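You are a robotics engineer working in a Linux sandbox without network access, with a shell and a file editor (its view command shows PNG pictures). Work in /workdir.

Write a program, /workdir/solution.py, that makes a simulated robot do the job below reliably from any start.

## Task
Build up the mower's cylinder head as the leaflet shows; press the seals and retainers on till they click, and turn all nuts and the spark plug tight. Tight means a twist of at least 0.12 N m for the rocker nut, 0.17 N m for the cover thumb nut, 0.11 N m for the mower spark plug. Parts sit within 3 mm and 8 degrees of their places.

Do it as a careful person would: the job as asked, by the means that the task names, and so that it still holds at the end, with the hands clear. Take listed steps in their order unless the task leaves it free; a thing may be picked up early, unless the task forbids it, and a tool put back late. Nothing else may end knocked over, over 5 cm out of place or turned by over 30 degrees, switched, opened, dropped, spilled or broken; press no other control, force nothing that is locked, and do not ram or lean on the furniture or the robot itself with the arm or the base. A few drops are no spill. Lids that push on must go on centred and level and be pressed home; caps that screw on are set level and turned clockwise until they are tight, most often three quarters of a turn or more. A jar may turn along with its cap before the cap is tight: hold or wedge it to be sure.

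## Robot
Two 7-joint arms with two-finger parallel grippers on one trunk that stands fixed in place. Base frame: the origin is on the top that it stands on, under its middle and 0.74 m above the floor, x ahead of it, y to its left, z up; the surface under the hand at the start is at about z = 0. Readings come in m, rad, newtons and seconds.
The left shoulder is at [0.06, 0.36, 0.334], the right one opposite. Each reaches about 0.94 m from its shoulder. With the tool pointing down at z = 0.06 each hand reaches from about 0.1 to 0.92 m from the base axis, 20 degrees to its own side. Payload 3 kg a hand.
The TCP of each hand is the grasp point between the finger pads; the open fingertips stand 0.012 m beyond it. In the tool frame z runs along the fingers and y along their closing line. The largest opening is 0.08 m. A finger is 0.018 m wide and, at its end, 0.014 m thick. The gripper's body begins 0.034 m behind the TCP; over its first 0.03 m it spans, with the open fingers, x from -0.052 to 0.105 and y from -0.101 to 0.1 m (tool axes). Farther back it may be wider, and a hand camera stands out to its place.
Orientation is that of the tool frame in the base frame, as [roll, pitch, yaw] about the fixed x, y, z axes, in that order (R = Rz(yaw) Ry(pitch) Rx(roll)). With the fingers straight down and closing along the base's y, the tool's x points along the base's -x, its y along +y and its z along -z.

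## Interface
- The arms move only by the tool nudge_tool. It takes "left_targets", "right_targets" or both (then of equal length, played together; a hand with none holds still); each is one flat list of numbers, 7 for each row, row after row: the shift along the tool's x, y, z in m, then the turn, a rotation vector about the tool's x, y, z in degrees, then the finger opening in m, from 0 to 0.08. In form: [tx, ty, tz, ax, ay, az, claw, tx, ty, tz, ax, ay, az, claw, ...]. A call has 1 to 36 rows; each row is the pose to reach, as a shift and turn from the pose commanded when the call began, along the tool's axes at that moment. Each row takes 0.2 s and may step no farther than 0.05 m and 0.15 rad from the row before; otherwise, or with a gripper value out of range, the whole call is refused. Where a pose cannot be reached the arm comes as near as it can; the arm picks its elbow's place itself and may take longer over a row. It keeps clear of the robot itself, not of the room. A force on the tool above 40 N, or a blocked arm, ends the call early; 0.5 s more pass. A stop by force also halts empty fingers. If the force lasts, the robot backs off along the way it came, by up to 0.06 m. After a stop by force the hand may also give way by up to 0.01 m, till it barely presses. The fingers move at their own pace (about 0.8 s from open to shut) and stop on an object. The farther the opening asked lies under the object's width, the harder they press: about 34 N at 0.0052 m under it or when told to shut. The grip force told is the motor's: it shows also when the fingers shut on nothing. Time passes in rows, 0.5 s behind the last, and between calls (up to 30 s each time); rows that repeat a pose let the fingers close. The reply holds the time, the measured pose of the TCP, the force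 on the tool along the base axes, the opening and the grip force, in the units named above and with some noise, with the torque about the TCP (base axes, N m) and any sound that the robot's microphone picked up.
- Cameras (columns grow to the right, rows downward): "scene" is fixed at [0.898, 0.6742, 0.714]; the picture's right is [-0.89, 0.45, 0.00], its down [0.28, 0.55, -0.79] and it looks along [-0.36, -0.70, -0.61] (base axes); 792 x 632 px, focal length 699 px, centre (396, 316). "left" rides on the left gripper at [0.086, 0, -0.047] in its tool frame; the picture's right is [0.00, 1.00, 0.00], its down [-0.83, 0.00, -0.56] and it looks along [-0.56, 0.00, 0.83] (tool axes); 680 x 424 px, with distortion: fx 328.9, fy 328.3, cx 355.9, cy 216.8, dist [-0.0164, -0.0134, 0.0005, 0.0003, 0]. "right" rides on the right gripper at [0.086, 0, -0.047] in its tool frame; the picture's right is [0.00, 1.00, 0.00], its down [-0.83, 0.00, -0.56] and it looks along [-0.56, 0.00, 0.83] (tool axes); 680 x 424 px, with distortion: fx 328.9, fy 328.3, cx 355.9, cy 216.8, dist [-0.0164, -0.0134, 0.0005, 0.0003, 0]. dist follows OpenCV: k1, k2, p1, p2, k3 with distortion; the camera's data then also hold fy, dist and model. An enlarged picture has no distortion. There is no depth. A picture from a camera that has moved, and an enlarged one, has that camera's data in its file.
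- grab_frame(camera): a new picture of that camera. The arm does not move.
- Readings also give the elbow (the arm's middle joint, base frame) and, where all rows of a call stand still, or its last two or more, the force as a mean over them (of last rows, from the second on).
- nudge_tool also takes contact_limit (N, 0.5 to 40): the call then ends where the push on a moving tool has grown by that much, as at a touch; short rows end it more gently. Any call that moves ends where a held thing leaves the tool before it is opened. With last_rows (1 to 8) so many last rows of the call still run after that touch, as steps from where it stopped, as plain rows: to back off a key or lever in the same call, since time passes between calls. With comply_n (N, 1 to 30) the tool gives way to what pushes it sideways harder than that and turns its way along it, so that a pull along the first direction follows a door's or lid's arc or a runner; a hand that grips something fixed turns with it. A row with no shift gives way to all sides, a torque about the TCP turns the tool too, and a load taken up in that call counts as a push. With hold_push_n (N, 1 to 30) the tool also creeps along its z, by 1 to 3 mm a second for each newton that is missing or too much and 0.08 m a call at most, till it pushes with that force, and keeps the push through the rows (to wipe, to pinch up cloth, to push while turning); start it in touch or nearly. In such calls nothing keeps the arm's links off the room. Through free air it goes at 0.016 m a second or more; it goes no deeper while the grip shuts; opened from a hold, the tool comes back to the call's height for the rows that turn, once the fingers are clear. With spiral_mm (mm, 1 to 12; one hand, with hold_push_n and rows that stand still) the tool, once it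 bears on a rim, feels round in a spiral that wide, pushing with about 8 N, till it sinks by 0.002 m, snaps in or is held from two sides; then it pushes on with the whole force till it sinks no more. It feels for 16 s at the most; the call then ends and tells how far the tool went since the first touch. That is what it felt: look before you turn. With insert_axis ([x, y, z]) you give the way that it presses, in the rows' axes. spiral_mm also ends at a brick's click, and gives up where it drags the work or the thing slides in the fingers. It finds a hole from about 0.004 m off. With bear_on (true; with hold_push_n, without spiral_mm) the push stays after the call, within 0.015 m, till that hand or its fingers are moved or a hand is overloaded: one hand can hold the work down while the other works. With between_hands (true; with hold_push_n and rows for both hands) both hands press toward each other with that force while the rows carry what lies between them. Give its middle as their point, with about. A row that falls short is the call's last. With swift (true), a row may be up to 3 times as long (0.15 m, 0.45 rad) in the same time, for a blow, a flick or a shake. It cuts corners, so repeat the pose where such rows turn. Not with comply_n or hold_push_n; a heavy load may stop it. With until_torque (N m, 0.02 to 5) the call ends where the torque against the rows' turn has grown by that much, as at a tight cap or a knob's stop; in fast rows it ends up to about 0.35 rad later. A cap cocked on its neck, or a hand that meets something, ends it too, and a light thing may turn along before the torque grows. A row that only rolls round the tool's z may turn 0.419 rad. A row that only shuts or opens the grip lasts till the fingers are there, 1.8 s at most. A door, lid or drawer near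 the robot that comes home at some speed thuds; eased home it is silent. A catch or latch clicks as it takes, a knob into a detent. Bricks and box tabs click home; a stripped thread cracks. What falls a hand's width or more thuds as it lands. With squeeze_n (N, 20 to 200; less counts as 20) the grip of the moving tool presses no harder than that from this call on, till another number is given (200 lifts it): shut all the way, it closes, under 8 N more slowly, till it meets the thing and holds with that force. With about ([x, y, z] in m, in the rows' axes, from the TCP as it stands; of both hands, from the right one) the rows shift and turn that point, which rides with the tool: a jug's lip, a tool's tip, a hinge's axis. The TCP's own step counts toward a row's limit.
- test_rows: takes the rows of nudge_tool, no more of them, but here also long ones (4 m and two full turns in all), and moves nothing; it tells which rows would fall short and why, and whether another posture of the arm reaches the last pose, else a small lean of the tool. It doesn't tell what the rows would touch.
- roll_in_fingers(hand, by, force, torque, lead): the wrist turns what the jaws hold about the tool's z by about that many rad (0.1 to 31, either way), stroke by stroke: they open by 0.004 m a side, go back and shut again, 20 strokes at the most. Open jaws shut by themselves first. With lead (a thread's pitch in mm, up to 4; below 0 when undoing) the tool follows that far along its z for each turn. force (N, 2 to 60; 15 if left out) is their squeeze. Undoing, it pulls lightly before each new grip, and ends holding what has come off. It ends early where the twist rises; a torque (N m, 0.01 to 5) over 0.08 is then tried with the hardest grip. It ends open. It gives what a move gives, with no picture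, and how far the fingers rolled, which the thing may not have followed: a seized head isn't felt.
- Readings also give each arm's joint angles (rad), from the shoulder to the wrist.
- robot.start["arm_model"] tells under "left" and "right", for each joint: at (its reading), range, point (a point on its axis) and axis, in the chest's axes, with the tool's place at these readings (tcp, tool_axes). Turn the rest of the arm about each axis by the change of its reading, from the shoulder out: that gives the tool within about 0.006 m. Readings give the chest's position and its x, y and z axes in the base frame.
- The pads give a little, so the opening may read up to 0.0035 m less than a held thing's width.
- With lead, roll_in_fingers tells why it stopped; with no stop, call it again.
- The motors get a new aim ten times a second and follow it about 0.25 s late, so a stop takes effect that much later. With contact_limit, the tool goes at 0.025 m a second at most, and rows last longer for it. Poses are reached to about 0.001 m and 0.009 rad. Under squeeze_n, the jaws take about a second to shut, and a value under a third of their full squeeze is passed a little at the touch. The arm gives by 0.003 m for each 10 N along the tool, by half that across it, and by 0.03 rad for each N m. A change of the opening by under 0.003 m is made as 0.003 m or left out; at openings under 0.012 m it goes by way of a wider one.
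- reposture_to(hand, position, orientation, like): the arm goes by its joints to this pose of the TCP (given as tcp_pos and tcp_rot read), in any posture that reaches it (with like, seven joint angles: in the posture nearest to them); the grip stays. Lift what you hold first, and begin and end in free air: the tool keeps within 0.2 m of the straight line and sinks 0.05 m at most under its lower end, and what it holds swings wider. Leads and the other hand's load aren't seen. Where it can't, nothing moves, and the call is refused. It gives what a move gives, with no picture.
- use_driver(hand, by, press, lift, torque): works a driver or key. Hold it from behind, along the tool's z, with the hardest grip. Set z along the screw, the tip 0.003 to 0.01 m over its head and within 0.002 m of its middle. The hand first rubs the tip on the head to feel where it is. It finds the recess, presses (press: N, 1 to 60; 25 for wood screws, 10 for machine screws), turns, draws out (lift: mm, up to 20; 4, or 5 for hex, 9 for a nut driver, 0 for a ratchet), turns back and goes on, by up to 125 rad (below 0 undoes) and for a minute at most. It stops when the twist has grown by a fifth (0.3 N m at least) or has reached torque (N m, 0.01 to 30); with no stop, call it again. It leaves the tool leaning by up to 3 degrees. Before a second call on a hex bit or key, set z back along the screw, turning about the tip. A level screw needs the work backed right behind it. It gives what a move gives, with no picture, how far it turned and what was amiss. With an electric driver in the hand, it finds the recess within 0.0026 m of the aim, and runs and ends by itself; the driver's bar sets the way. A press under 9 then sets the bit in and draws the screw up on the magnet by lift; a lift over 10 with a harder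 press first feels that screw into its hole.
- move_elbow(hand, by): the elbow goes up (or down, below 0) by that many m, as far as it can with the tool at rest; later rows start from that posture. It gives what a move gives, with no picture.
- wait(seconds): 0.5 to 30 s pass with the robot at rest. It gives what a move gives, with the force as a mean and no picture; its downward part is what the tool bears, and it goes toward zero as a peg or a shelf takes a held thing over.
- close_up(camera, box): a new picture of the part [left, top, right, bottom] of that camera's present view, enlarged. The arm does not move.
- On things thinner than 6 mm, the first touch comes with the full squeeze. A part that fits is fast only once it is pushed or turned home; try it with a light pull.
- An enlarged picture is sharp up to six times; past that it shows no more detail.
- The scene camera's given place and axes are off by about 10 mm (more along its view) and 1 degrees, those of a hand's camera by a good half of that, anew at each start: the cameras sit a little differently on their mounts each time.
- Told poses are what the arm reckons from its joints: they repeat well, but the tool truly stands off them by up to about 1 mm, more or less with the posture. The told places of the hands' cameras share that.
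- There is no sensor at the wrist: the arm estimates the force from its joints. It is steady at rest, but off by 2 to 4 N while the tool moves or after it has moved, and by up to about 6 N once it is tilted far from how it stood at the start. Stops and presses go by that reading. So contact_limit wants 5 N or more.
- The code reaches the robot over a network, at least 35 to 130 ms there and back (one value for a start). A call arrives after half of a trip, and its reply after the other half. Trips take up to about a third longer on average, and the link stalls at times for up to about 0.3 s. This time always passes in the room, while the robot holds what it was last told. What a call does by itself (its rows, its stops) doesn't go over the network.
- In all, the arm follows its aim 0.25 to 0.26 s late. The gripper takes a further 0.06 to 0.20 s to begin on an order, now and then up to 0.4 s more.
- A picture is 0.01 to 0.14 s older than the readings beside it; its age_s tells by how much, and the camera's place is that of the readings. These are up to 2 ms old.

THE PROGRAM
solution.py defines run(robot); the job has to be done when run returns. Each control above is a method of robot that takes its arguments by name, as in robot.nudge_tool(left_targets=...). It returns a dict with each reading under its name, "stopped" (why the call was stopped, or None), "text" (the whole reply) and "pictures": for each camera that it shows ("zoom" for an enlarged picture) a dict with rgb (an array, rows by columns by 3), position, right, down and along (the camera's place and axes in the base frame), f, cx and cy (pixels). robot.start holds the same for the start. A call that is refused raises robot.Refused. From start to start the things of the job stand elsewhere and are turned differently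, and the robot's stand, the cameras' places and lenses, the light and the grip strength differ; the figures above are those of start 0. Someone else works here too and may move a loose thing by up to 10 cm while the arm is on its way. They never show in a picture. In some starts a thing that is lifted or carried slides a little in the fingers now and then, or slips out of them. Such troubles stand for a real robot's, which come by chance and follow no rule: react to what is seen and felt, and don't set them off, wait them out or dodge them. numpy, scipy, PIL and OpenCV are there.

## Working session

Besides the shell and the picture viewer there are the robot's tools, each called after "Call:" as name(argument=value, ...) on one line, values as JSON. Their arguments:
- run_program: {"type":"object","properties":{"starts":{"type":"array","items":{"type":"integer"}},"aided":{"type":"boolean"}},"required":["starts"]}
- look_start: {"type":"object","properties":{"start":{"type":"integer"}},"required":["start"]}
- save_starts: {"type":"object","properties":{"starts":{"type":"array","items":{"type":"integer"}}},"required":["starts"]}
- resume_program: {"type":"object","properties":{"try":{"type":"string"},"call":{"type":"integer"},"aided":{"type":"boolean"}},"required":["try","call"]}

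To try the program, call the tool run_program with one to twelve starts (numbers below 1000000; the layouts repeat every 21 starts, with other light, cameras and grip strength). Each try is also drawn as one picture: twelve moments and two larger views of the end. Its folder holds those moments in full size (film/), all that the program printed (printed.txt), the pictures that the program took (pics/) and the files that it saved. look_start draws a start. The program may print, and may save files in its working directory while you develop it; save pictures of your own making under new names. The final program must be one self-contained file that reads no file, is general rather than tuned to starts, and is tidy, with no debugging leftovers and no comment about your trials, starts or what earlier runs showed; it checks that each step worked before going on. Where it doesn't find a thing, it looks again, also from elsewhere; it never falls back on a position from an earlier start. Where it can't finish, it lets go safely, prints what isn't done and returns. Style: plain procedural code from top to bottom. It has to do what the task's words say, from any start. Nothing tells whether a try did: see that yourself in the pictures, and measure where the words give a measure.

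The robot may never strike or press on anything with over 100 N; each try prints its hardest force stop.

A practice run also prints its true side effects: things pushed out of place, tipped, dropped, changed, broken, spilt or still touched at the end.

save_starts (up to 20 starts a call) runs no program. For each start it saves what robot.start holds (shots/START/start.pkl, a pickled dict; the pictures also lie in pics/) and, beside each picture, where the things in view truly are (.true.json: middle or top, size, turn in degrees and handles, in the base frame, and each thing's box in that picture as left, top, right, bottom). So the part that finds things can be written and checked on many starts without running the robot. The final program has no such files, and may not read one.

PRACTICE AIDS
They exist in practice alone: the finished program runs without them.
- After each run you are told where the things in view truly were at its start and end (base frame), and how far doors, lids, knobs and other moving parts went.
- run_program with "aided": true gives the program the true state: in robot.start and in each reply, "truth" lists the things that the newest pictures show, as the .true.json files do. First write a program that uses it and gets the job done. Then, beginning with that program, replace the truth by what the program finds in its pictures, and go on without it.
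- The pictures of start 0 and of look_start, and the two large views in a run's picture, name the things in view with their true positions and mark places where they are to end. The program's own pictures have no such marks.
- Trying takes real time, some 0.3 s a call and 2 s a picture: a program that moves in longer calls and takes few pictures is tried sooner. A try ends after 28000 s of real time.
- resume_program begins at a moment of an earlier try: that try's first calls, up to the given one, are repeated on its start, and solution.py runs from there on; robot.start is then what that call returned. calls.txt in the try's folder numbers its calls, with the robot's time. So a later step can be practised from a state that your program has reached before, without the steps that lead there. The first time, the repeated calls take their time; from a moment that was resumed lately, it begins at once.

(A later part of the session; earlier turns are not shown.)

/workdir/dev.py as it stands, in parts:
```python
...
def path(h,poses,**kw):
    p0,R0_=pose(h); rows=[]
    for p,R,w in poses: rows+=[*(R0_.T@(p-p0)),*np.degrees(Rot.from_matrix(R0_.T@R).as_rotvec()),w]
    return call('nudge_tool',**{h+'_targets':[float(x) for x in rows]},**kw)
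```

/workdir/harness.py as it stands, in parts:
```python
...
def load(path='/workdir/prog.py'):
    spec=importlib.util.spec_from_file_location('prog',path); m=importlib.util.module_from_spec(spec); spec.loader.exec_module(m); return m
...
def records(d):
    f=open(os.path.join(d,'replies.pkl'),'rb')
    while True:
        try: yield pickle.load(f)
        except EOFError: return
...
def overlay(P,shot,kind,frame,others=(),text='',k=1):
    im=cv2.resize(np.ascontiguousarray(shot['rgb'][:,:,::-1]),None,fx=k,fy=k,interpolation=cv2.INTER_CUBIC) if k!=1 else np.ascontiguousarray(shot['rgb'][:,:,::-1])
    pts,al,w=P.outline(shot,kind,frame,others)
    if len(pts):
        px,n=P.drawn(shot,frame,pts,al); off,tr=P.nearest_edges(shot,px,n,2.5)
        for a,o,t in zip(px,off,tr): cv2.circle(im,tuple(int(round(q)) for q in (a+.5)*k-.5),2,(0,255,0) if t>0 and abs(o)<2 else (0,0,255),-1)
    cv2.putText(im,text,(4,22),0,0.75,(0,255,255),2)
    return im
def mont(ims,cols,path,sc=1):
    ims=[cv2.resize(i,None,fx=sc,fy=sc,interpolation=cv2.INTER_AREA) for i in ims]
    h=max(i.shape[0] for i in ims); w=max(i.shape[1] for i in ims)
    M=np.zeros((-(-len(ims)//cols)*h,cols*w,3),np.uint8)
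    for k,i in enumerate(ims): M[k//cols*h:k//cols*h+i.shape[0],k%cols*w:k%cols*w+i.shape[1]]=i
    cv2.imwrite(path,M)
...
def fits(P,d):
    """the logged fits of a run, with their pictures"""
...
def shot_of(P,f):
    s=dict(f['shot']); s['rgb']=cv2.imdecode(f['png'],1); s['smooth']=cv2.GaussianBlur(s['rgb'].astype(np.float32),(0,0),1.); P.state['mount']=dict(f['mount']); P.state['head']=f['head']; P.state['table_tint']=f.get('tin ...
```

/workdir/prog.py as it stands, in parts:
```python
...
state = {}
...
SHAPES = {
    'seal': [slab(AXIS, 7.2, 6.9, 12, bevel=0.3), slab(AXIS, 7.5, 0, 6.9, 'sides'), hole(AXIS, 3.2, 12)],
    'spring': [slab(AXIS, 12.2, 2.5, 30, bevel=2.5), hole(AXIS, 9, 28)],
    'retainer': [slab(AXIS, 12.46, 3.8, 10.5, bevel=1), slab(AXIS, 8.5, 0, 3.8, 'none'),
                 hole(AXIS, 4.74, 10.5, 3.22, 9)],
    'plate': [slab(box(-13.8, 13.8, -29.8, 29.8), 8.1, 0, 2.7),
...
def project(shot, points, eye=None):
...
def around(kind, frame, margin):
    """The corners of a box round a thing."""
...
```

```bash
cd /workdir; python3 brief.py 023_start2 023_start9 023_start5 023_start15
```

```text
== runs/023_start2  hea0.98 cal0.95 cal0.96 lea0.93
49 73s seal: a1 b.98 w14.1 h.94 h.96 v27.5 v3.8 @-1.4 PT-1.30/22N S.88 ok
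80 118s seal: a1 b.96 w13.9 h.91 h.95 v28.9 v-0.2 PT-1.10/24N S.84 ok
108 152s spring: a1 b.93 w23.2 h.84 h.84 v-1.1 S.93 ok
127 182s spring: a1 [130 make room spring left] a1 b.78 w23.4 h.56 [140 put down spring [455.0 190.3 0.7]] a1 b.80 w23.6 h.71 h.78 v-1.4 S.87 ok
164 240s retainer: a1 b.95 w23.8 h.94 h.94 v1.1 PT-0.40/18N S.92 ok
192 273s retainer: a1 [195 make room retainer left] a1 b.97 w23.0 h.69 [205 put down retainer [505.0 190.3 0.7]] [211 elbow [0.20 0.20 0.58] [0.22 0.28 0.61]] a1 b1 w23.8 h.93 h.92 [!225 snap stopped in row 5 (left hand): the force on the tool changed by as much as was asked; the com] v-0.5 S.91 ok
228 341s plate: a.97 b.82 w5.3 h.82 h.78 v-2.0 S.91 ok
246 367s pushrod: [249 elbow [0.07 0.55 0.60] [0.04 0.44 0.65]] a.98(2.0,1.5,0.1) b.95(-1.9,-0.0,0.0) w5.1 h.92(-3.1,-0.5,0.0) h.91 v-0.2 S.95(-0.2,-0.3,3.1) ok
267 396s pushrod: [269 elbow [0.06 0.51 0.62] [0.03 0.43 0.65]] a.99(1.7,0.9,0.1) b.96(-2.2,-0.5,0.0) w5.1 h.88 h.84 v-0.5 S.96(-0.3,-0.2,3.4) ok
287 421s rocker: [289 elbow [0.25 0.24 0.57] [0.24 0.31 0.60]] a1 b.93 w20.7 h.92 h.90 v0.3 S.98 ok
308 446s rocker: [310 elbow [0.31 0.24 0.50] [0.31 0.29 0.53]] a.99 b.90 w20.5 h.93 h.86 v0.2 S.96 ok
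327 468s rocker nut: a.82 b.82 w17.3 h.79 h.81 v-0.4 pull0.30/-12N run:146/139 RT146/139 S.91 ok
366 574s rocker nut: [368 elbow [0.11 0.48 0.64] [0.09 0.43 0.65]] a.80 [370 make room rocker nut left] a.81 b.75 w16.7 h.72 [381 put down rocker nut [380.0 265.3 0.7]] a.83 b.87 w17.1 h.89 h.83 v-0.0 pull0.20/-10N run:-137/139 RT-136/139 S.90 ok
425 702s gasket: [427 elbow [0.02 0.25 0.64] [-0.01 0.32 0.65]] a1 b.76 w10.8 h.91 h.92 S.91(0.2,1.1,2.7) ok
445 732s cover: a.96 b.99 w25.5 h.92 h.91 v0.2 S.91 ok
465 760s thumb nut: a.40 b.81 w21.5 h.90 h.89 v0.2 pull0.00/-10N run:- RT- S.76 ok
508 893s thumb nut: a.65 b.76 w21.7 h.95 h.85 v-0.1 pull0.00/-16N run:75/93 RT81/93 S.81 ok
553 1031s plug: a.87 b.73 w12.0 h.73 h.73(2.8,-0.5,0.6) v2.9 v2.8 @0.2(1.5,-1.2) pull0.00/-9N run:- F20.5-22.4x10 - S.89<0.21,0.26,14.50> ok
== runs/023_start9  hea0.96 cal0.95 cal0.95 lea0.94
49 72s seal: a1 b.96 w13.8 h.92 h.88 v-0.5 PT-1.15/24N S.92 ok
79 111s seal: a1 b.98 w13.5 h.89 h.87 v2.7 v-0.4 PT-1.25/24N S.93 ok
109 147s spring: a1 b.82 w23.8 h.72(0.2,-1.0,1.9) h.75(1.1,-0.2,1.9) v-1.8 S.82 ok
128 171s spring: a.95 b.85 w23.2 h.71 h.66 v-2.6 S.85 ok
147 196s retainer: a1 b.95 w23.0 h.92 h.90 v1.0 PT-0.25/18N S.89 ok
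176 229s retainer: a1 b1 w23.0 h.91 h.80 v0.8 PT-0.25/20N S.92 ok
204 264s plate: a.98 b.79 w5.4 h.81 h.87 v-1.6 S.91 ok
222 289s pushrod: a.96(2.0,1.0,0.0) b.99(-2.8,0.1,0.1) w5.4 h.99 h.91 v-0.2 S.00 ok
242 319s pushrod: a.99(2.2,0.5,0.0) b1(-2.4,0.4,0.1) w5.4 h.91(0.4,-1.9,0.6) h.94 v-0.3 S.96 ok
259 342s rocker: a1 b.98 w20.5 h.94 h.93 v0.2 S.97 ok
277 364s rocker: a1 b.98 w20.5 h.96 h.90 v16.4 v15.9 @0.6 S.98 ok
298 390s rocker nut: a.81 b.73 w17.0 h.71 h.65 v-0.1 pull0.10/-12N run:89/139 RT89/139 S.88 ok
344 504s rocker nut: a.83 b.78 w16.5 h.60 h.63 v0.3 pull0.10/-11N run:-167/139 RT-167/139 S.87 ok
383 610s gasket: [385 elbow [0.00 0.60 0.54] [-0.02 0.43 0.64]] a.99 b.91 w10.8 h.89 h.85 S.90 ok
402 637s cover: a.95 b.99 w25.4 h.95 h.87 v-0.0(1.5,-0.1) S.83 ok
420 664s thumb nut: a.48 b.86 w21.6 h.96 h.87 v-0.3 pull0.20/-8N run:- RF- RF- RF- RT- S.72 ok
482 826s thumb nut: a.66 b.66 w21.6 h.66 h.73 v-0.1 pull0.00/-12N run:114/93 RT114/93 S.81(0.4,0.5,1.5) ok
528 969s plug: [530 elbow [0.12 0.19 0.60] [0.14 0.33 0.65]] a.94 b.91 w11.6 h.84 h.70 v0.1 pull0.00/-12N run:- F20.5-22.4x5 - S.82<-0.04,0.12,-9.92> ok [591 elbow [0.04 0.18 0.61] [0.01 0.27 0.64]]
== runs/023_start5  hea0.98 cal0.95 cal0.94 lea0.93
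49 74s seal: a1 b.96 w13.7 h.95 h.86 v28.9 v-0.4 [!72 snap stopped in row 3 (left hand): the force on the tool changed by as much as was asked; the com] PT-0.85/3N S.91 ok
76 113s seal: a1 [79 make room seal left] a1 b.98 w13.7 h.82 [89 put down seal [480.0 190.5 0.3]] a1 b.97 w14.2 [!103 None stopped in row 3 (left hand): the held thing left the tool; the commanded pose is now the me] [103 TROUBLE the seal is not in the hand [([476, 189, 6], 92.0, 0, [0, 12]), ([385, 66, 97], 141.0, 0, [91, 103])]] [104 truth [([476, 189, 6], 92.0, 0, [0, 12]), ([385, 66, 97], 141.0, 0, [91, 103])]] a1 b.99 w14.2 h.91 h.95 v28.0 v-1.0 PT-1.05/23N S.87 ok
146 259s spring: a1 b.83 w23.9 h.70(0.8,-0.8,2.3) h.64 v0.5 S.85 ok
163 284s spring: a.94 b.82 w23.8 h.63 h.71 v-1.9 S.85 ok
181 307s retainer: a1 b.95 w23.8 h.94 h.89 v1.1 PT0.05/18N S.87 ok
208 341s retainer: a.99 b.98 w23.9 h.94 h.88 v1.1 PT-0.05/17N S.86 ok
236 377s plate: a.91 b.86 w5.5 h.82 h.81 v-1.2 S.92 ok
254 404s pushrod: [257 elbow [0.08 0.53 0.61] [0.07 0.44 0.65]] a.96(1.9,1.1,0.0) b1 w5.2 h.93 h.87 v1.1 S.95(-0.1,0.1,3.0) ok
273 432s pushrod: a.96(2.2,0.6,0.0) b.99(-2.7,-0.2,0.1) w5.4 h.97(0.6,-1.7,0.6) h.93 v1.2 S.97(-0.1,0.0,3.3) ok
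291 456s rocker: [293 elbow [0.30 0.26 0.53] [0.30 0.32 0.56]] a1 b.98 w20.6 h.90 h.93 v1.1 S.94 ok
311 481s rocker: [313 elbow [0.24 0.23 0.57] [0.24 0.29 0.60]] a1 b.98 w20.6 h.92 h.92 v16.3 v1.5 S.95 ok
333 507s rocker nut: a.84 b.80 w16.6 h.79 h.82 v2.6 v2.6 @2.5 v2.5 @2.3 v2.3 h.76(-0.1,0.2,-1.7) v1.3 pull0.00/-13N run:-161/139 RT-161/139 S.88 ok
389 641s rocker nut: a.80 b.78 w17.2 h.75 h.77 v0.7 pull0.00/-12N run:-174/139 RT-173/139 S.95 ok
427 747s gasket: [429 elbow [0.02 0.25 0.64] [-0.01 0.34 0.65]] a1 [432 make room cover right] a.94 b.94 w25.4 h.93 [442 put down cover [605.0 -385.1 0.9]] a1 b.79 w10.8 h.94 h.96 S.87(0.9,0.4,2.2) ok
464 797s cover: a.92 b.97 w25.4 h.92 h.87 v-0.0 S.94 ok
482 824s thumb nut: a.59 b.86 w21.7 h.84 h.82 v-0.3 pull0.00/-10N run:62/93 RT62/93 S.79(0.4,-0.3,1.9) ok
531 966s thumb nut: a.50 [535 make room thumb nut right] a.52 b.70 w21.5 h.78<2.5,1.7,0.0> [546 put down thumb nut [455.0 -110.1 0.9]] [552 elbow [0.03 -0.22 0.63] [0.01 -0.27 0.65]] a.54 b.75 w21.7 h.85 h.75 v0.9 pull1.40/-20N run:-145/93 RT-145/93 S.77 ok
608 1162s plug: [610 elbow [0.04 0.51 0.62] [0.04 0.44 0.65]] a.84 b.85(1.6,-0.5,0.0) w12.0 h.95(1.5,-1.1,0.4) h.76(3.5,-1.6,1.1)<-4.0,0.4,-1.6> v6.7 v6.7 @5.5(3.0,1.1) h.57 v5.9 v5.8 @3.5(4.1,0.3) h.63(-6.9,1.5,-3.5)<4.5,0.8,0.1> v-1.6 pull3.90/-1N v-1.6(-1.9,-0.3) pull3.90/-1N v-1.7(-2.0,-0.5) pull3.80/-1N v-1.8(-2.1,-0.8) [655 TROUBLE the thread of the plug does not take []] [656 truth [([511, 39, 90], 174.0, 6, [55, 126])]] [656 put down plug [272.1 375.5 26.3]] v-1.5(-2.5,-1.0) S.27(-0.1,1.6,-3.0)<-3.32,-4.39,-0.45> S.21<1.44,-4.14,14.51> S.28(0.6,1.2,-3.5)<-5.55,1.98,11.18> [668 DOUBT plug False []] [670 elbow [0.04 0.52 0.61] [0.03 0.44 0.65]] a.92(-0.7,-1.7,0.1) b.83 w11.8 h.80 h.72(-3.1,0.2,-1.4) v4.6 v4.6 @-0.4(-1.9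,-0.3) pull0.00/-12N run:176/50 F20.4-22.3x9 170/50 S.87(1.1,-0.2,1.5)<0.01,0.13,20.22> ok [737 elbow [-0.01 0.55 0.59] [-0.02 0.42 0.65]]
== runs/023_start15  hea0.97 cal0.96 cal0.95 lea0.98
49 76s seal: a.99 b.96 w13.8 h.91 h.92 v27.5 v27.3 @-1.2 PT-0.69/24N S.91 ok
81 124s seal: a1 b.98 w14.1 h.97 h.91 v5.6 v-1.1 PT-0.39/24N S.88 ok
110 159s spring: a1 b.85 w23.4 h.71 h.79 v-1.7 S.87 ok
127 182s spring: a1 b.76 w23.0 h.78 h.82 v-0.9 S.85 ok
145 208s retainer: a1 b.97 w23.4 h.94 h.93 v-0.0 [!166 snap stopped in row 3 (left hand): the force on the tool changed by as much as was asked; the com] PT0.41/3N S.89 ok
170 239s retainer: a1 b.95 w23.7 h.96 h.95 v0.4 [!190 snap stopped in row 3 (left hand): the force on the tool changed by as much as was asked; the com] PT0.31/8N S.92 ok
194 268s plate: a.97 b.89 w5.4 h.79 h.85 v-2.7 S.81 ok
211 290s pushrod: a.98(1.9,0.9,0.0) b1(-1.7,-0.6,0.0) w5.4 h.98(-1.5,-0.1,0.6) h.98 v-0.6 S.98(-0.1,-0.2,2.0) ok
228 312s pushrod: a.98(2.0,0.5,0.0) b.99(-2.5,-0.8,0.0) w5.1 h.92 h.92 v-0.6 S.96(-0.2,-0.2,2.7) ok
245 335s rocker: a1 b.99 w20.8 h.93 h.96 v-0.3 S.96 ok
263 360s rocker: a1 b.99 w20.8 h.93 h.91 v0.0 S.96 ok
282 384s rocker nut: a.82 b.77 w16.6 h.83 h.83 v-0.4 pull0.00/-12N run:-159/139 RT-158/139 S.92 ok
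338 507s rocker nut: a.83 b.79 w17.0 h.78 h.73 v-0.5 pull0.10/-13N run:87/139 RT87/139 S.88 ok
383 620s gasket: a.81 b.82 w10.9 h.90 h.88 S.87 ok
402 648s cover: a.95 b.99 w25.3 h.93 h.88 v0.3 S.92 ok
420 674s thumb nut: a.70 b.76 w21.8 h.87 h.91 v0.2 pull0.00/-9N run:- RT- S.77(-0.0,-0.5,1.5) ok
464 814s thumb nut: a.44 b.90 w21.8 h.84 h.87 v-0.3 pull0.00/-13N run:21/93 RT21/93 S.78 ok
509 953s plug: a.93 b.85 w12.2 h.81 h.85(1.9,0.5,0.1) v2.4 v2.4 @2.4 v2.4 @2.4 v2.4 h.60 v9.4 v9.4 @9.3 v9.3 @9.3 v9.3 h.60 v7.2 v7.2 @7.3(1.1,-1.4) v7.3(1.3,-1.1) @7.3(1.0,-1.7) v7.2(1.0,-1.6) [551 TROUBLE the plug does not go down onto its place []] [552 truth [([508, 141, 100], 147.0, 1, [65, 134])]] [552 put down plug [271.6 473.6 26.3]] v9.5 v9.5 @8.7(-2.1,-1.4) v8.6(-2.9,-0.6) S.22(-0.2,1.7,-2.6)<-3.75,-4.54,-0.78> S.17<3.22,2.19,33.07> S.27(0.5,1.3,-3.4)<-6.39,1.73,11.87> [567 DOUBT plug False []] a.93 b.85 w12.2 h.81 h.83(2.8,0.5,0.8) v4.7 v4.6 @0.1(2.7,-0.4) pull0.10/-12N run:148/50 F20.5-21.8x3 147/50 S.87<-0.04,-0.07,-2.57> ok [629 elbow [0.02 0.24 0.64] [0.00 0.31 0.65]]
```

```bash
cd /workdir; cat showfit.py raw.py calls.py; sed -n '/STEP plug/,$p' runs/023_start15/log.txt | grep -v stroke | cut -c1-200 | head -60
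```

```text
import harness,sys,numpy as np,cv2
P=harness.load(); P.state.update(mount={},head={})
def show(F,path='pics/a.png',cols=4,sc=.7):
    ims=[harness.overlay(P,harness.shot_of(P,f),f['kind'],f['frame'],f['others'],f"{f['dir'][-3:]} {f['shot']['call']} {f['tag']} {f['kind']} {f['match']:.2f}") for f in F]; harness.mont(ims,cols,path,sc)
if __name__=='__main__':
    F=[]
    for a in sys.argv[1:]:
        d,sel=a.split(':'); sel=sel.split(',')
        F+=[f for f in harness.fits(P,'runs/'+d) if f['kind'].replace(' ','') in sel or str(f['shot']['call']) in sel]
    show(F[:20])
import harness,sys,numpy as np,cv2
P=harness.load(); P.state.update(mount={},head={})
ims=[]
for a in sys.argv[1:]:
    d,sel=a.split(':'); sel=sel.split(',')
    for f in harness.fits(P,'runs/'+d):
        if str(f['shot']['call']) in sel or f['kind'].replace(' ','')+'/'+f['tag'].replace(' ','') in sel:
            s=harness.shot_of(P,f); px=P.project(s,P.around(f['kind'],f['frame'],2)); c=(px.max(0)+px.min(0))/2; h=(px.max(0)-px.min(0)).max()/2
            M=np.array([[160/h,0,160-c[0]*160/h],[0,160/h,160-c[1]*160/h]]); ims.append(cv2.warpAffine(np.ascontiguousarray(s['rgb'][:,:,::-1]),M,(320,320),flags=cv2.INTER_CUBIC))
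harness.mont(ims[:12],4,'pics/a.png')
import harness,sys,numpy as np
d,lo,hi=sys.argv[1],int(sys.argv[2]),int(sys.argv[3]); n=0
for nm,kw,r in harness.records('runs/'+d):
    if nm=='start': continue
    if 'refused' in r: print('refused',r); continue
    n+=1
    if lo<=n<=hi and 'clock' not in r: print(n,nm)
    elif lo<=n<=hi:
        h='right' if 'right_targets' in kw or 'right' in (kw.get('hand'),kw.get('camera')) else 'left'
        rows=np.reshape(kw.get(h+'_targets',[]),(-1,7))
        ex={k:v for k,v in r.items() if not k.startswith(('left','right','chest','truth','text','pict','clock','stops so','mean f')) and v}
        print(n,r.get("clock"),nm[:5],h[0],len(rows),(rows[-1]*[1e3,1e3,1e3,1,1,1,1e3]).round().astype(int).tolist() if len(rows) else '',{k:v for k,v in kw.items() if 'targets' not in k and k not in('box','camera','insert_axis')} or '','->',(np.array(r[h+'_tcp_pos'])*1000).round(1).tolist(),np.degrees(r[h+'_tcp_rot']).round().astype(int).tolist(),'F',r[h+'_ft_force'],'w',round(r[h+'_gripper_width']*1000,1),r[h+'_joint angles'] if '-q' in sys.argv else '',str(ex)[:200] if ex else '')
    if n>hi: break
 509    953  1640 STEP plug left 94 0 0
 511    957  1645 scan rack(291,435) plug(271,475)
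 512    957  1646 above plug 0.93 [0.3 -1.2 0.0] [0.90 0.93 0.58 0.50]
 512    957  1646 plan plug -32.81 35.00 25
 514    960  1649 before plug 0.85 [0.4 -0.6 0.0] 
 514    960  1650 both [0.1 -0.0 0.7] [271.7 473.6 27.0]
 517    964  1654 shut plug 12.20 36.20 [-0.3 -0.2 0.3]
 519    965  1657 in hand plug 0.81 [-0.2 0.6 -0.3] [0.4 0.1 -0.0]
 521    970  1667 in hand plug 0.85 [1.9 0.5 0.1] [-1.5 -1.2 0.1]
 522    971  1668 hover [0.0 0.3 -0.3] [-27.2 0.0 39.0]
 523    972  1670 lowered feel [-0.2 -0.8 2.4] [-1.40 0.20 1.30]
 524    974  1672 lowered feel [-0.2 -0.8 2.4] [-1.10 -0.20 1.40]
 525    978  1681   ! nudge_tool None stopped in row 3 (left hand): it sank and bears again, or is held from two sides; the commanded pose is now the measured one
 525    978  1681 lowered spiral [-0.1 -0.9 2.4] [-0.40 2.00 2.20]
 526    979  1682 lowered feel [0.0 -0.9 2.4] [-0.80 1.90 2.00]
 527    984  1691   ! nudge_tool None stopped in row 3 (left hand): it sank and bears again, or is held from two sides; the commanded pose is now the measured one
 527    984  1691 lowered spiral [0.6 -1.0 2.4] [-0.90 -0.30 0.90]
 528    985  1693 lowered feel [0.5 -0.9 2.4] [-1.10 0.00 1.90]
 531    988  1700 in hand plug 0.60 [-0.8 -0.3 -0.3] [-0.0 1.2 -1.1]
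 533    991  1704 hover [-1.3 0.1 2.5] [-27.2 0.0 39.0]
 534    992  1706 lowered feel [-0.1 -1.0 9.4] [-2.50 -2.60 -1.30]
 535    992  1708 lowered feel [-0.2 -1.0 9.4] [-3.70 -2.30 2.40]
 536    998  1718   ! nudge_tool None stopped in row 3 (left hand): it sank and bears again, or is held from two sides; the commanded pose is now the measured one
 536    998  1718 lowered spiral [0.1 -0.8 9.3] [-1.70 -0.40 1.80]
 537    999  1719 lowered feel [0.1 -0.8 9.3] [-2.20 0.20 2.30]
 538   1004  1727   ! nudge_tool None stopped in row 3 (left hand): it sank and bears again, or is held from two sides; the commanded pose is now the measured one
 538   1004  1727 lowered spiral [0.6 -0.8 9.3] [-1.80 -0.40 0.50]
 539   1005  1729 lowered feel [0.7 -0.8 9.3] [-2.00 -0.10 1.00]
 542   1008  1735 in hand plug 0.60 [-0.8 -0.4 -0.4] [-0.2 1.2 -1.2]
 544   1011  1738 hover [-0.8 0.1 3.3] [-27.2 0.0 39.0]
 545   1012  1740 lowered feel [0.6 -0.8 7.2] [3.00 -3.10 -3.70]
 546   1013  1742 lowered feel [0.5 -0.3 7.2] [1.60 -2.50 0.60]
 547   1030  1769 lowered spiral [1.1 -1.4 7.3] [-3.90 1.80 10.30]
 548   1031  1771 lowered feel [1.3 -1.1 7.3] [-1.40 0.00 2.30]
 549   1040  1785   ! nudge_tool None stopped in row 3 (left hand): it sank and bears again, or is held from two sides; the commanded pose is now the measured one
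 549   1040  1785 lowered spiral [1.0 -1.7 7.3] [-1.60 1.50 0.80]
 550   1041  1787 lowered feel [1.0 -1.6 7.2] [-2.10 0.50 0.30]
 551   1042  1788 TROUBLE the plug does not go down onto its place []
 552   1042  1790   truth [([508, 141, 100], 147.0, 1, [65, 134])]
 552   1042  1790 put down plug [271.6 473.6 26.3]
 554   1049  1799 lowered feel [0.1 -0.4 9.5] [-0.90 -0.90 1.40]
 555   1050  1801 lowered feel [0.1 -0.4 9.5] [-1.50 -0.60 2.20]
 556   1067  1832 lowered spiral [-2.1 -1.4 8.7] [0.80 -5.40 10.40]
 557   1068  1834 lowered feel [-2.9 -0.6 8.6] [0.40 -1.30 0.70]
 563   1076  1842 seated plug 0.22 [-0.2 1.7 -2.6] [-3.75 -4.54 -0.78 1.00]
 565   1079  1847 seated plug 0.17 [0.6 -0.4 1.0] [3.22 2.19 33.07 1.00]
 567   1084  1852 seated plug 0.27 [0.5 1.3 -3.4] [-6.39 1.73 11.87 1.00]
 567   1084  1853 DOUBT plug False []
 569   1088  1858 scan rack(289,435) plug(269,475)
 570   1088  1859 above plug 0.93 [-1.2 -0.5 0.0] [0.93 0.91 0.56 0.83]
 570   1088  1860 plan plug -33.51 35.00 25
 572   1091  1864 before plug 0.85 [0.2 -0.3 0.0] 
 572   1091  1864 both [-0.1 -0.0 -0.0] [267.5 474.5 26.3]
 575   1095  1868 shut plug 12.20 36.10 [-0.3 -0.2 0.4]
 577   1096  1872 in hand plug 0.81 [0.5 0.3 0.1] [0.0 -0.5 0.4]
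 579   1101  1882 in hand plug 0.83 [2.8 0.5 0.8] [-2.3 -1.8 0.5]
 581   1103  1886 hover [0.6 0.1 0.4] [-29.0 0.5 36.8]
 582   1104  1888 lowered feel [0.0 -0.6 4.7] [-0.10 -2.00 1.30]
 583   1105  1889 lowered feel [-0.1 -0.4 4.6] [-0.20 -1.40 0.60]
 584   1121  1917   ! nudge_tool None stopped in row 3 (left hand): it sank and bears again, or is held from two sides; the commanded pose is now the measured one
```

```bash
cd /workdir; python3 calls.py 023_start15 519 533 | cut -c1-260; python3 showfit.py 023_start15:519,521,531,579 023_start5:plug; cat slides.py
```

```text
519 close_up
520 970.0 nudge l 19 [-316, -149, -213, 19, 1, -27, 0]  -> [509.0, 140.3, 120.2] [-180, -35, 180] F [-1.0, 0.4, 0.8] w 11.8  
521 close_up
522 971.2 nudge l 2 [-5, 0, 7, 0, 0, 0, 0]  -> [508.6, 140.5, 111.0] [-179, -35, 180] F [-1.2, 0.1, 0.4] w 11.8  
523 972.5 nudge l 2 [-5, 0, 8, 0, 0, 0, 0] {'contact_limit': 6} -> [508.7, 139.6, 106.0] [-179, -35, 180] F [-1.4, 0.2, 1.3] w 11.8  {'stopped': "stopped in row 2 (left hand): the force on the tool changed by as much as was asked; the commanded pose now lies o
524 973.5 nudge l 1 [-3, 0, 4, 0, 0, 0, 0] {'contact_limit': 6} -> [508.7, 139.6, 106.0] [-179, -35, 180] F [-1.1, -0.2, 1.4] w 11.8  {'stopped': "stopped in row 1 (left hand): the force on the tool changed by as much as was asked; the commanded pose now lies 
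525 978.3 nudge l 3 [0, 0, 0, 0, 0, 0, 0] {'hold_push_n': 8, 'spiral_mm': 3} -> [508.7, 139.6, 106.0] [-179, -35, 180] F [-0.4, 2.0, 2.2] w 11.8  {'stopped': 'stopped in row 3 (left hand): it sank and bears again, or is held from two sides; the commanded pose 
526 979.3 nudge l 1 [-3, 0, 4, 0, 0, 0, 0] {'contact_limit': 6} -> [508.7, 139.6, 106.0] [-179, -35, 180] F [-0.8, 1.9, 2.0] w 11.8  {'stopped': "stopped in row 1 (left hand): the force on the tool changed by as much as was asked; the commanded pose now lies o
527 984.1 nudge l 3 [0, 0, 0, 0, 0, 0, 0] {'hold_push_n': 8, 'spiral_mm': 3} -> [508.4, 139.7, 106.0] [-179, -34, 180] F [-0.9, -0.3, 0.9] w 11.8  {'stopped': 'stopped in row 3 (left hand): it sank and bears again, or is held from two sides; the commanded pose
528 985.1 nudge l 1 [-2, 0, 4, 0, 0, 0, 0] {'contact_limit': 6} -> [508.4, 139.7, 106.0] [-179, -34, 180] F [-1.1, 0.0, 1.9] w 11.8  {'stopped': "stopped in row 1 (left hand): the force on the tool changed by as much as was asked; the commanded pose now lies o
529 986.1 nudge l 2 [8, 0, -13, 0, 1, 0, 0]  -> [508.2, 140.6, 121.3] [-179, -35, 180] F [-0.9, -1.1, -1.1] w 11.5  
530 988.4 nudge l 8 [-1, 0, 0, 0, 0, 0, 0]  -> [509.3, 139.6, 121.1] [-180, -35, 180] F [-0.8, -0.6, 0.2] w 10.9  
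531 close_up
532 989.5 nudge l 2 [-5, 1, 8, 0, 0, 0, 0]  -> [508.1, 139.4, 113.8] [-179, -35, 179] F [-3.5, -0.6, 7.8] w 10.9  
533 990.6 nudge l 2 [-2, 1, 2, 0, 0, 0, 0]  -> [508.2, 139.4, 113.8] [-179, -35, 180] F [-7.8, -1.1, 17.3] w 10.9  
"""true place of the held part in the tool frame, call by call; prints changes"""
import harness,sys,numpy as np
from numpy.linalg import inv,norm
P=harness.load()
def go(d):
    n=0; cur={'left':None,'right':None}; lifts=0; out=[]
    for nm,kw,r in harness.records('runs/'+d):
        if nm=='start' or 'refused' in r: continue
        n+=1
        if 'left_tcp_pos' not in r or not r.get('truth'): continue
        for h in cur:
            T=P.pose(*np.multiply(r[h+'_tcp_pos'],1000),*np.degrees(r[h+'_tcp_rot'])[::-1])
            if r[h+'_grasp_force']<8: cur[h]=None; continue
            near=[(norm(np.array(t['centre'])*1000-T[:3,3]),t) for t in r['truth'] if any(v in t['name'] for v in harness.NAMES.values())]
            if cur[h]: near=[x for x in near if x[1]['name']==cur[h]['name']]
            if not near: continue
            dd,t=min(near,key=lambda x:x[0])
            p=P.apply(inv(T),np.array(t['centre'])*1000)
            if cur[h] is None:
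                if dd<70: cur[h]=dict(name=t['name'],p=p,z0=T[2,3],tilt=t['tilt'],up=False,t0=r['clock'])
                continue
            c=cur[h]
            if T[2,3]>c['z0']+30 and not c['up']: c['up']=True; lifts+=1
            if c['up'] and (norm(p-c['p'])>1.9 or abs(t['tilt']-c['tilt'])>2):
                out.append(f"  {n} {c['name']} t+{r['clock']-c['t0']:.1f} z{T[2,3]:.0f} d={harness.fmt(p-c['p'])} tilt {c['tilt']}->{t['tilt']} {'touch' if 'contact_limit' in kw or 'hold_push_n' in kw else ''}"); c['p']=p; c['tilt']=t['tilt']
                if dd>90: cur[h]=None
    print(d,'lifts',lifts); print('\n'.join(o for o in out if '-a' in sys.argv or 'touch' not in o))
for d in sys.argv[1:]:
    if '_' in d: go(d)
```

View /workdir/pics/a.png

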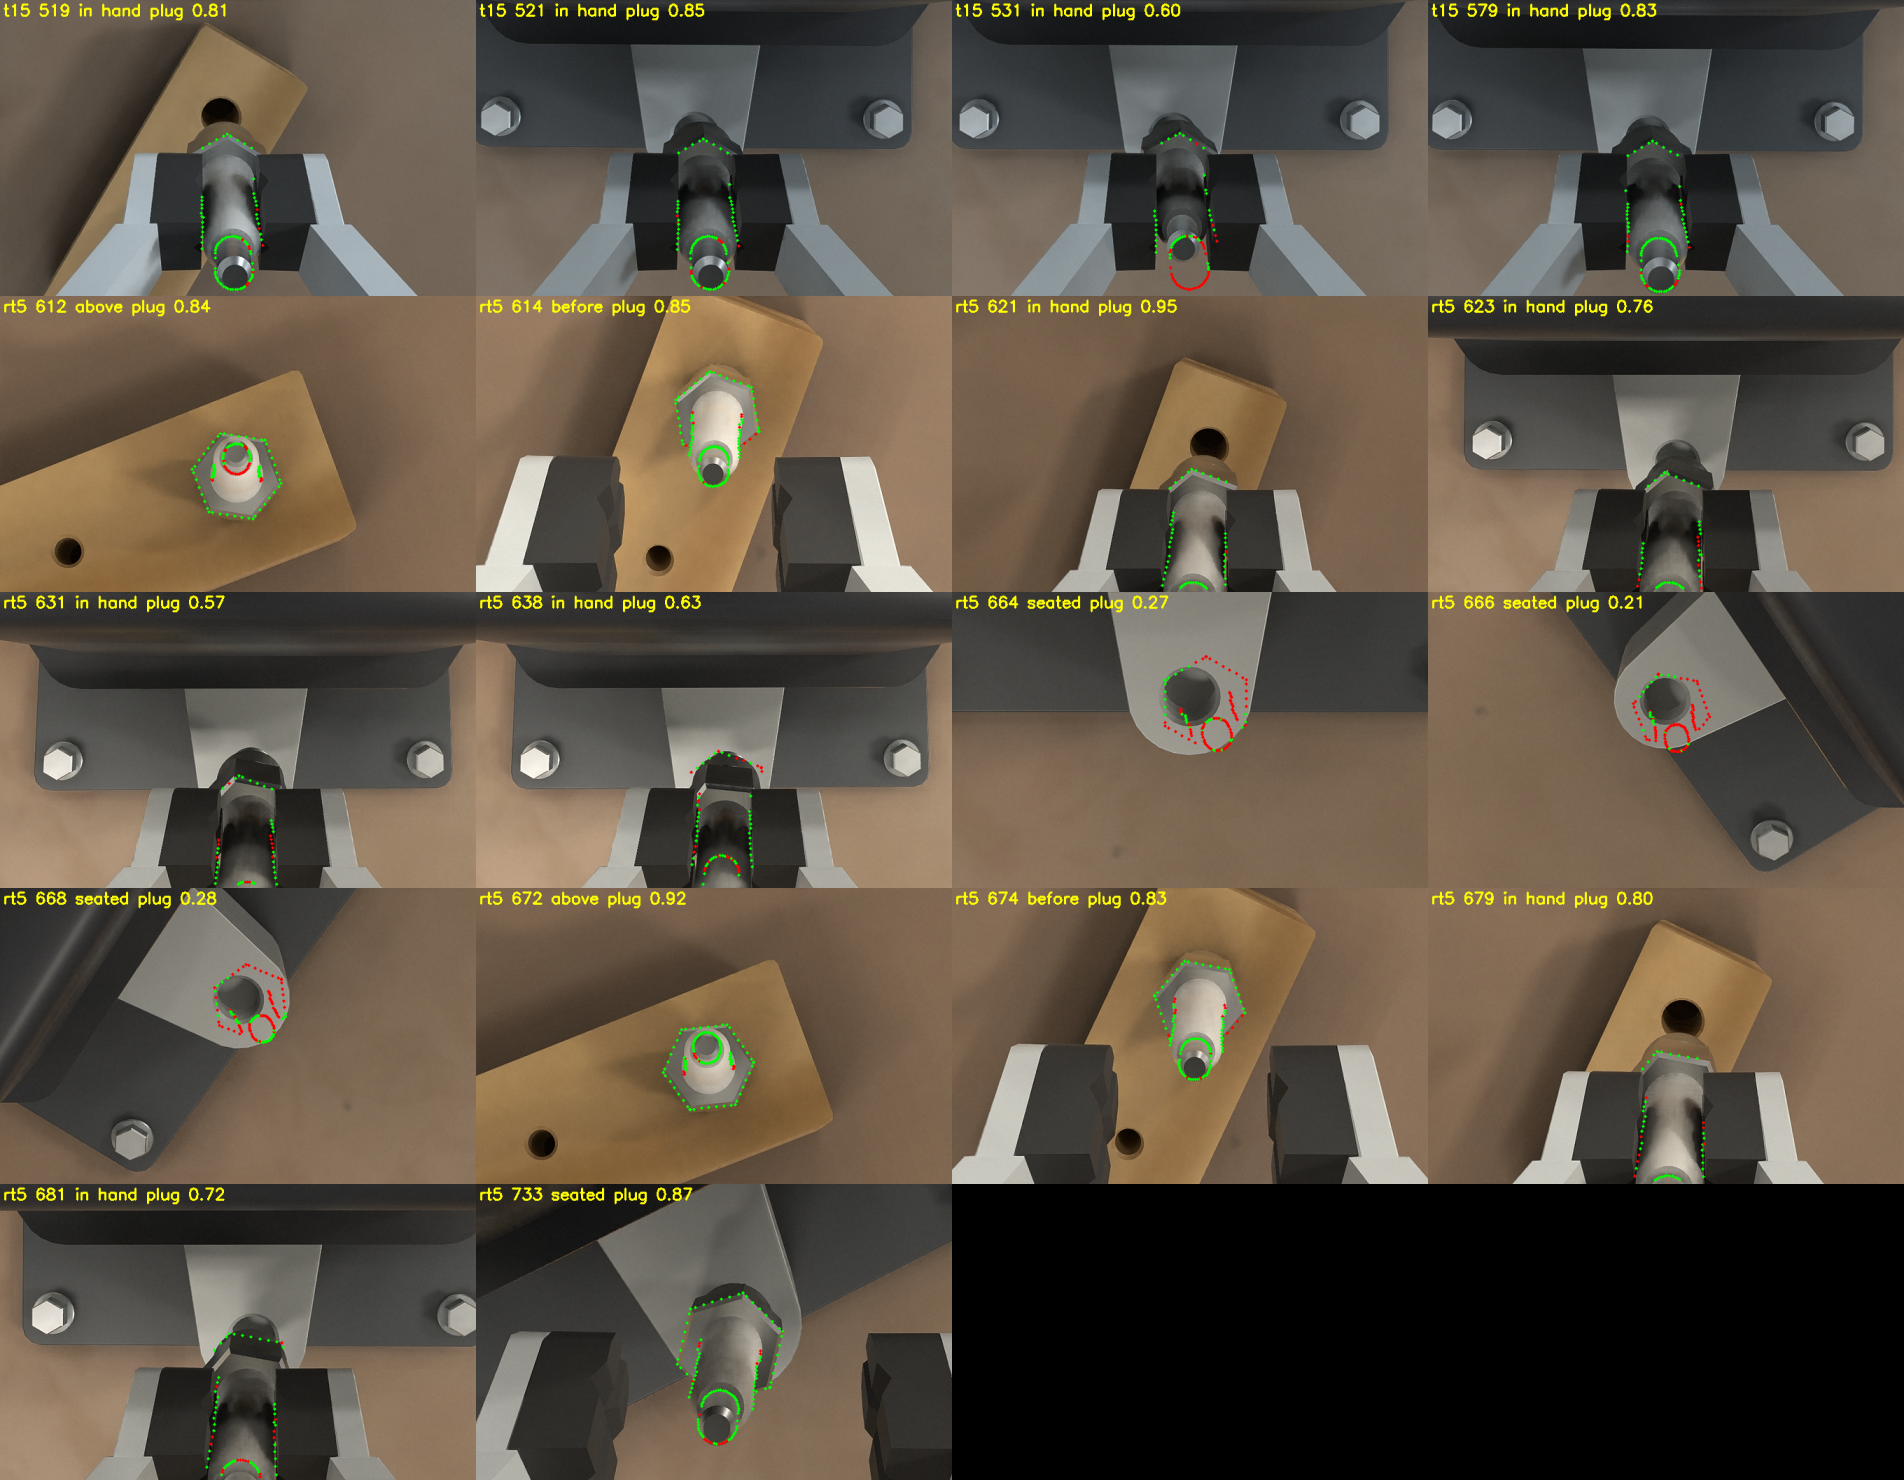

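```bash
cd /workdir; python3 slides.py 023_start2 023_start9 023_start5 023_start15; cat > t8.py <<'E'
import harness,sys,numpy as np
from numpy.linalg import inv,norm
P=harness.load()
d,name,lo,hi=sys.argv[1],sys.argv[2],int(sys.argv[3]),int(sys.argv[4]); n=0; h=sys.argv[5] if len(sys.argv)>5 else 'left'
for nm,kw,r in harness.records('runs/'+d):
    if nm=='start' or 'refused' in r: continue
    n+=1
    if 'left_tcp_pos' in r: T=r
    if lo<=n<=hi:
        print(n,nm,r.get('clock'),np.round(np.array(T[h+'_tcp_pos'])*1000,1),np.degrees(T[h+'_tcp_rot']).round(1),round(T[h+'_gripper_width']*1000,1),T[h+'_grasp_force'],[([round(c*1000) for c in t['centre']],t['yaw'],t['tilt'],t['foot_top_z']) for t in r.get('truth') or [] if name in t['name']])
E
python3 t8.py 023_start15 plug 514 535; python3 t8.py 023_start5 plug 614 640
```

```text
023_start2 lifts 19

023_start9 lifts 16

023_start5 lifts 22
  103 stem seal t+1.1 z60 d=[1.0 -5.6 45.5] tilt 0->0 
  347 rocker nut t+6.1 z163 d=[-0.2 -1.2 1.9] tilt 0->0 
  547 cover thumb nut t+4.5 z44 d=[-0.4 -0.1 -0.3] tilt 0->3 
  570 cover thumb nut t+13.0 z135 d=[-0.5 0.7 2.3] tilt 0->0 
  683 mower spark plug t+8.3 z114 d=[-0.5 -1.2 0.1] tilt 0->3 
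023_start15 lifts 17
  354 rocker nut t+6.7 z163 d=[-2.0 0.7 -0.1] tilt 0->0 
  580 mower spark plug t+7.1 z111 d=[-0.4 1.2 -0.2] tilt 0->3 
514 close_up None [269.7 473.7 124.2] [179.  -34.1 147.9] 25.0 0.1 []
515 nudge_tool 961.2 [270.4 473.9 103.4] [179.1 -33.5 147.4] 25.0 0.1 []
516 nudge_tool 963.0 [271.1 473.6  74.8] [179.1 -33.5 147.5] 25.0 0.0 []
517 nudge_tool 964.2 [270.4 473.5  74.6] [179.7 -33.7 147.1] 12.2 36.2 []
518 nudge_tool 965.4 [270.3 473.1 120. ] [179.7 -33.7 147.1] 11.8 35.6 []
519 close_up None [270.3 473.1 120. ] [179.7 -33.7 147.1] 11.8 35.6 []
520 nudge_tool 970.0 [509.  140.3 120.2] [-179.8  -34.6  179.8] 11.8 36.3 []
521 close_up None [509.  140.3 120.2] [-179.8  -34.6  179.8] 11.8 36.3 []
522 nudge_tool 971.2 [508.6 140.5 111. ] [-179.4  -35.   179.6] 11.8 35.9 []
523 nudge_tool 972.5 [508.7 139.6 106. ] [-179.3  -35.   179.5] 11.8 36.4 []
524 nudge_tool 973.5 [508.7 139.6 106. ] [-179.3  -35.   179.6] 11.8 35.9 []
525 nudge_tool 978.3 [508.7 139.6 106. ] [-179.2  -34.9  180. ] 11.8 36.1 []
526 nudge_tool 979.3 [508.7 139.6 106. ] [-179.2  -34.8  180. ] 11.8 36.2 []
527 nudge_tool 984.1 [508.4 139.7 106. ] [-178.9  -33.7  179.6] 11.8 35.4 []
528 nudge_tool 985.1 [508.4 139.7 106. ] [-179.   -33.8  179.6] 11.8 36.1 []
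529 nudge_tool 986.1 [508.2 140.6 121.3] [-179.2  -34.9  179.8] 11.5 35.9 []
530 nudge_tool 988.4 [509.3 139.6 121.1] [-179.8  -35.1  179.7] 10.9 36.1 []
531 close_up None [509.3 139.6 121.1] [-179.8  -35.1  179.7] 10.9 36.1 []
532 nudge_tool 989.5 [508.1 139.4 113.8] [-179.3  -34.9  179.3] 10.9 36.5 []
533 nudge_tool 990.6 [508.2 139.4 113.8] [-179.2  -35.1  179.6] 10.9 36.1 []
534 nudge_tool 991.6 [508.8 139.6 113. ] [-179.   -35.1  179.5] 10.9 36.1 []
535 nudge_tool 992.5 [508.8 139.6 113. ] [-179.   -35.2  179.5] 10.9 36.2 []
614 close_up None [271.7 374.6 124.9] [-178.4  -36.1  130. ] 24.8 0.1 []
615 nudge_tool 1172.5 [273.9 375.5 104.1] [-179.1  -35.7  130.6] 24.8 0.1 []
616 nudge_tool 1174.3 [273.8 376.4  76.2] [-179.7  -36.2  130.4] 24.8 0.0 []
617 nudge_tool 1175.3 [274.1 374.9  76.1] [-179.1  -36.   130. ] 24.8 0.0 []
618 nudge_tool 1176.3 [272.8 375.5  76.3] [-179.1  -36.   130. ] 24.8 0.0 []
619 nudge_tool 1177.7 [272.8 375.5  76.3] [-179.1  -36.   130. ] 12.0 31.9 []
620 nudge_tool 1178.9 [272.6 375.4 121.3] [-179.1  -36.   130. ] 12.0 32.2 []
621 close_up None [272.6 375.4 121.3] [-179.1  -36.   130. ] 12.0 32.2 []
622 nudge_tool 1183.5 [508.5  40.9 120.2] [ 179.8  -35.  -179.7] 12.0 31.9 []
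623 close_up None [508.5  40.9 120.2] [ 179.8  -35.  -179.7] 12.0 31.9 []
624 nudge_tool 1184.8 [507.7  41.5 110.5] [ 178.1  -38.4 -177.4] 12.0 31.6 []
625 nudge_tool 1185.8 [507.4  41.3 111.3] [ 178.1  -38.3 -176.9] 12.0 31.9 []
626 nudge_tool 1187.0 [507.7  41.3 109.9] [ 178.1  -38.3 -176.8] 12.0 32.5 []
627 nudge_tool 1188.0 [507.7  41.2 109.9] [ 178.1  -38.3 -176.9] 12.0 32.1 []
628 nudge_tool 1205.2 [510.2  42.4 108.7] [ 178.3  -38.4 -175.9] 12.0 32.3 []
629 nudge_tool 1206.2 [506.3  42.1 117.4] [ 177.6  -38.4 -177.5] 12.0 32.1 []
630 nudge_tool 1208.5 [506.9  40.7 121. ] [ 177.8  -38.8 -178.5] 12.0 31.6 []
631 close_up None [506.9  40.7 121. ] [ 177.8  -38.8 -178.5] 12.0 31.6 []
632 nudge_tool 1209.7 [507.7  41.2 110.8] [ 178.2  -38.4 -178.8] 12.0 31.8 []
633 nudge_tool 1210.7 [508.1  41.3 109.1] [ 178.2  -38.3 -178.8] 12.0 31.9 []
634 nudge_tool 1211.8 [508.3  41.2 109. ] [ 178.2  -38.3 -178.8] 12.0 32.1 []
635 nudge_tool 1228.8 [511.3  41.8 106.7] [ 178.7  -38.4 -177.7] 12.0 31.7 []
636 nudge_tool 1229.8 [506.5  43.  117.9] [ 177.5  -38.4 -179.3] 12.0 31.9 []
637 nudge_tool 1232.0 [507.   40.4 121. ] [ 177.9  -38.6 -178.6] 12.0 32.4 []
638 close_up None [507.   40.4 121. ] [ 177.9  -38.6 -178.6] 12.0 32.4 []
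639 nudge_tool 1233.4 [510.5  40.9 115.1] [ 179.5  -34.  -179.5] 12.0 32.3 []
640 nudge_tool 1234.4 [510.1  39.9 114.5] [ 178.6  -34.1 -179. ] 12.0 32.0 []
```

```bash
cd /workdir; cat > t9.py <<'E'
import harness,sys,numpy as np,cv2,pickle
P=harness.load(); P.state.update(mount={},head={})
import glob,os
if not os.path.exists('F23.pkl'):
    F=[f for d in sorted(glob.glob('runs/023*')) for f in harness.fits(P,d)]; pickle.dump(F,open('F23.pkl','wb'))
F=pickle.load(open('F23.pkl','rb'))
s=P.slab;A=P.AXIS
P.SHAPES['plug']=[s(P.SPANNER_FLATS,0.1,19.5,29.5,'top'),s(P.SPANNER_FLATS,0.1,19.5,29.5,'outline'),s(A,3.1,62,68,'top'),s(A,9.5,12,19.5),s(A,7,0,12)]+[s(A,r,b,t,'sides') for r,b,t in((6.6,29.5,38),(5.9,38,48),(5.5,48,62))]
ims=[]
for f in F:
    if f['kind']=='plug' and (f['dir'][-2:],f['shot']['call']) in [('15',519),('15',521),('15',514),('t5',614),('t5',733),('15',577)]:
        sh=harness.shot_of(P,f); im=harness.overlay(P,sh,'plug',f['guess'] if f['tag']=='in hand' else f['frame'],f['others'],'',2)
        px=P.project(sh,P.around('plug',f['frame'],2))*2; c=((px.max(0)+px.min(0))/2).astype(int); c[1]=min(c[1],848-280)
        ims.append(im[max(0,c[1]-280):c[1]+280,c[0]-200:c[0]+200])
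harness.mont(ims,3,'pics/a.png')
E
python3 t9.py
```

```text
(no output)
```

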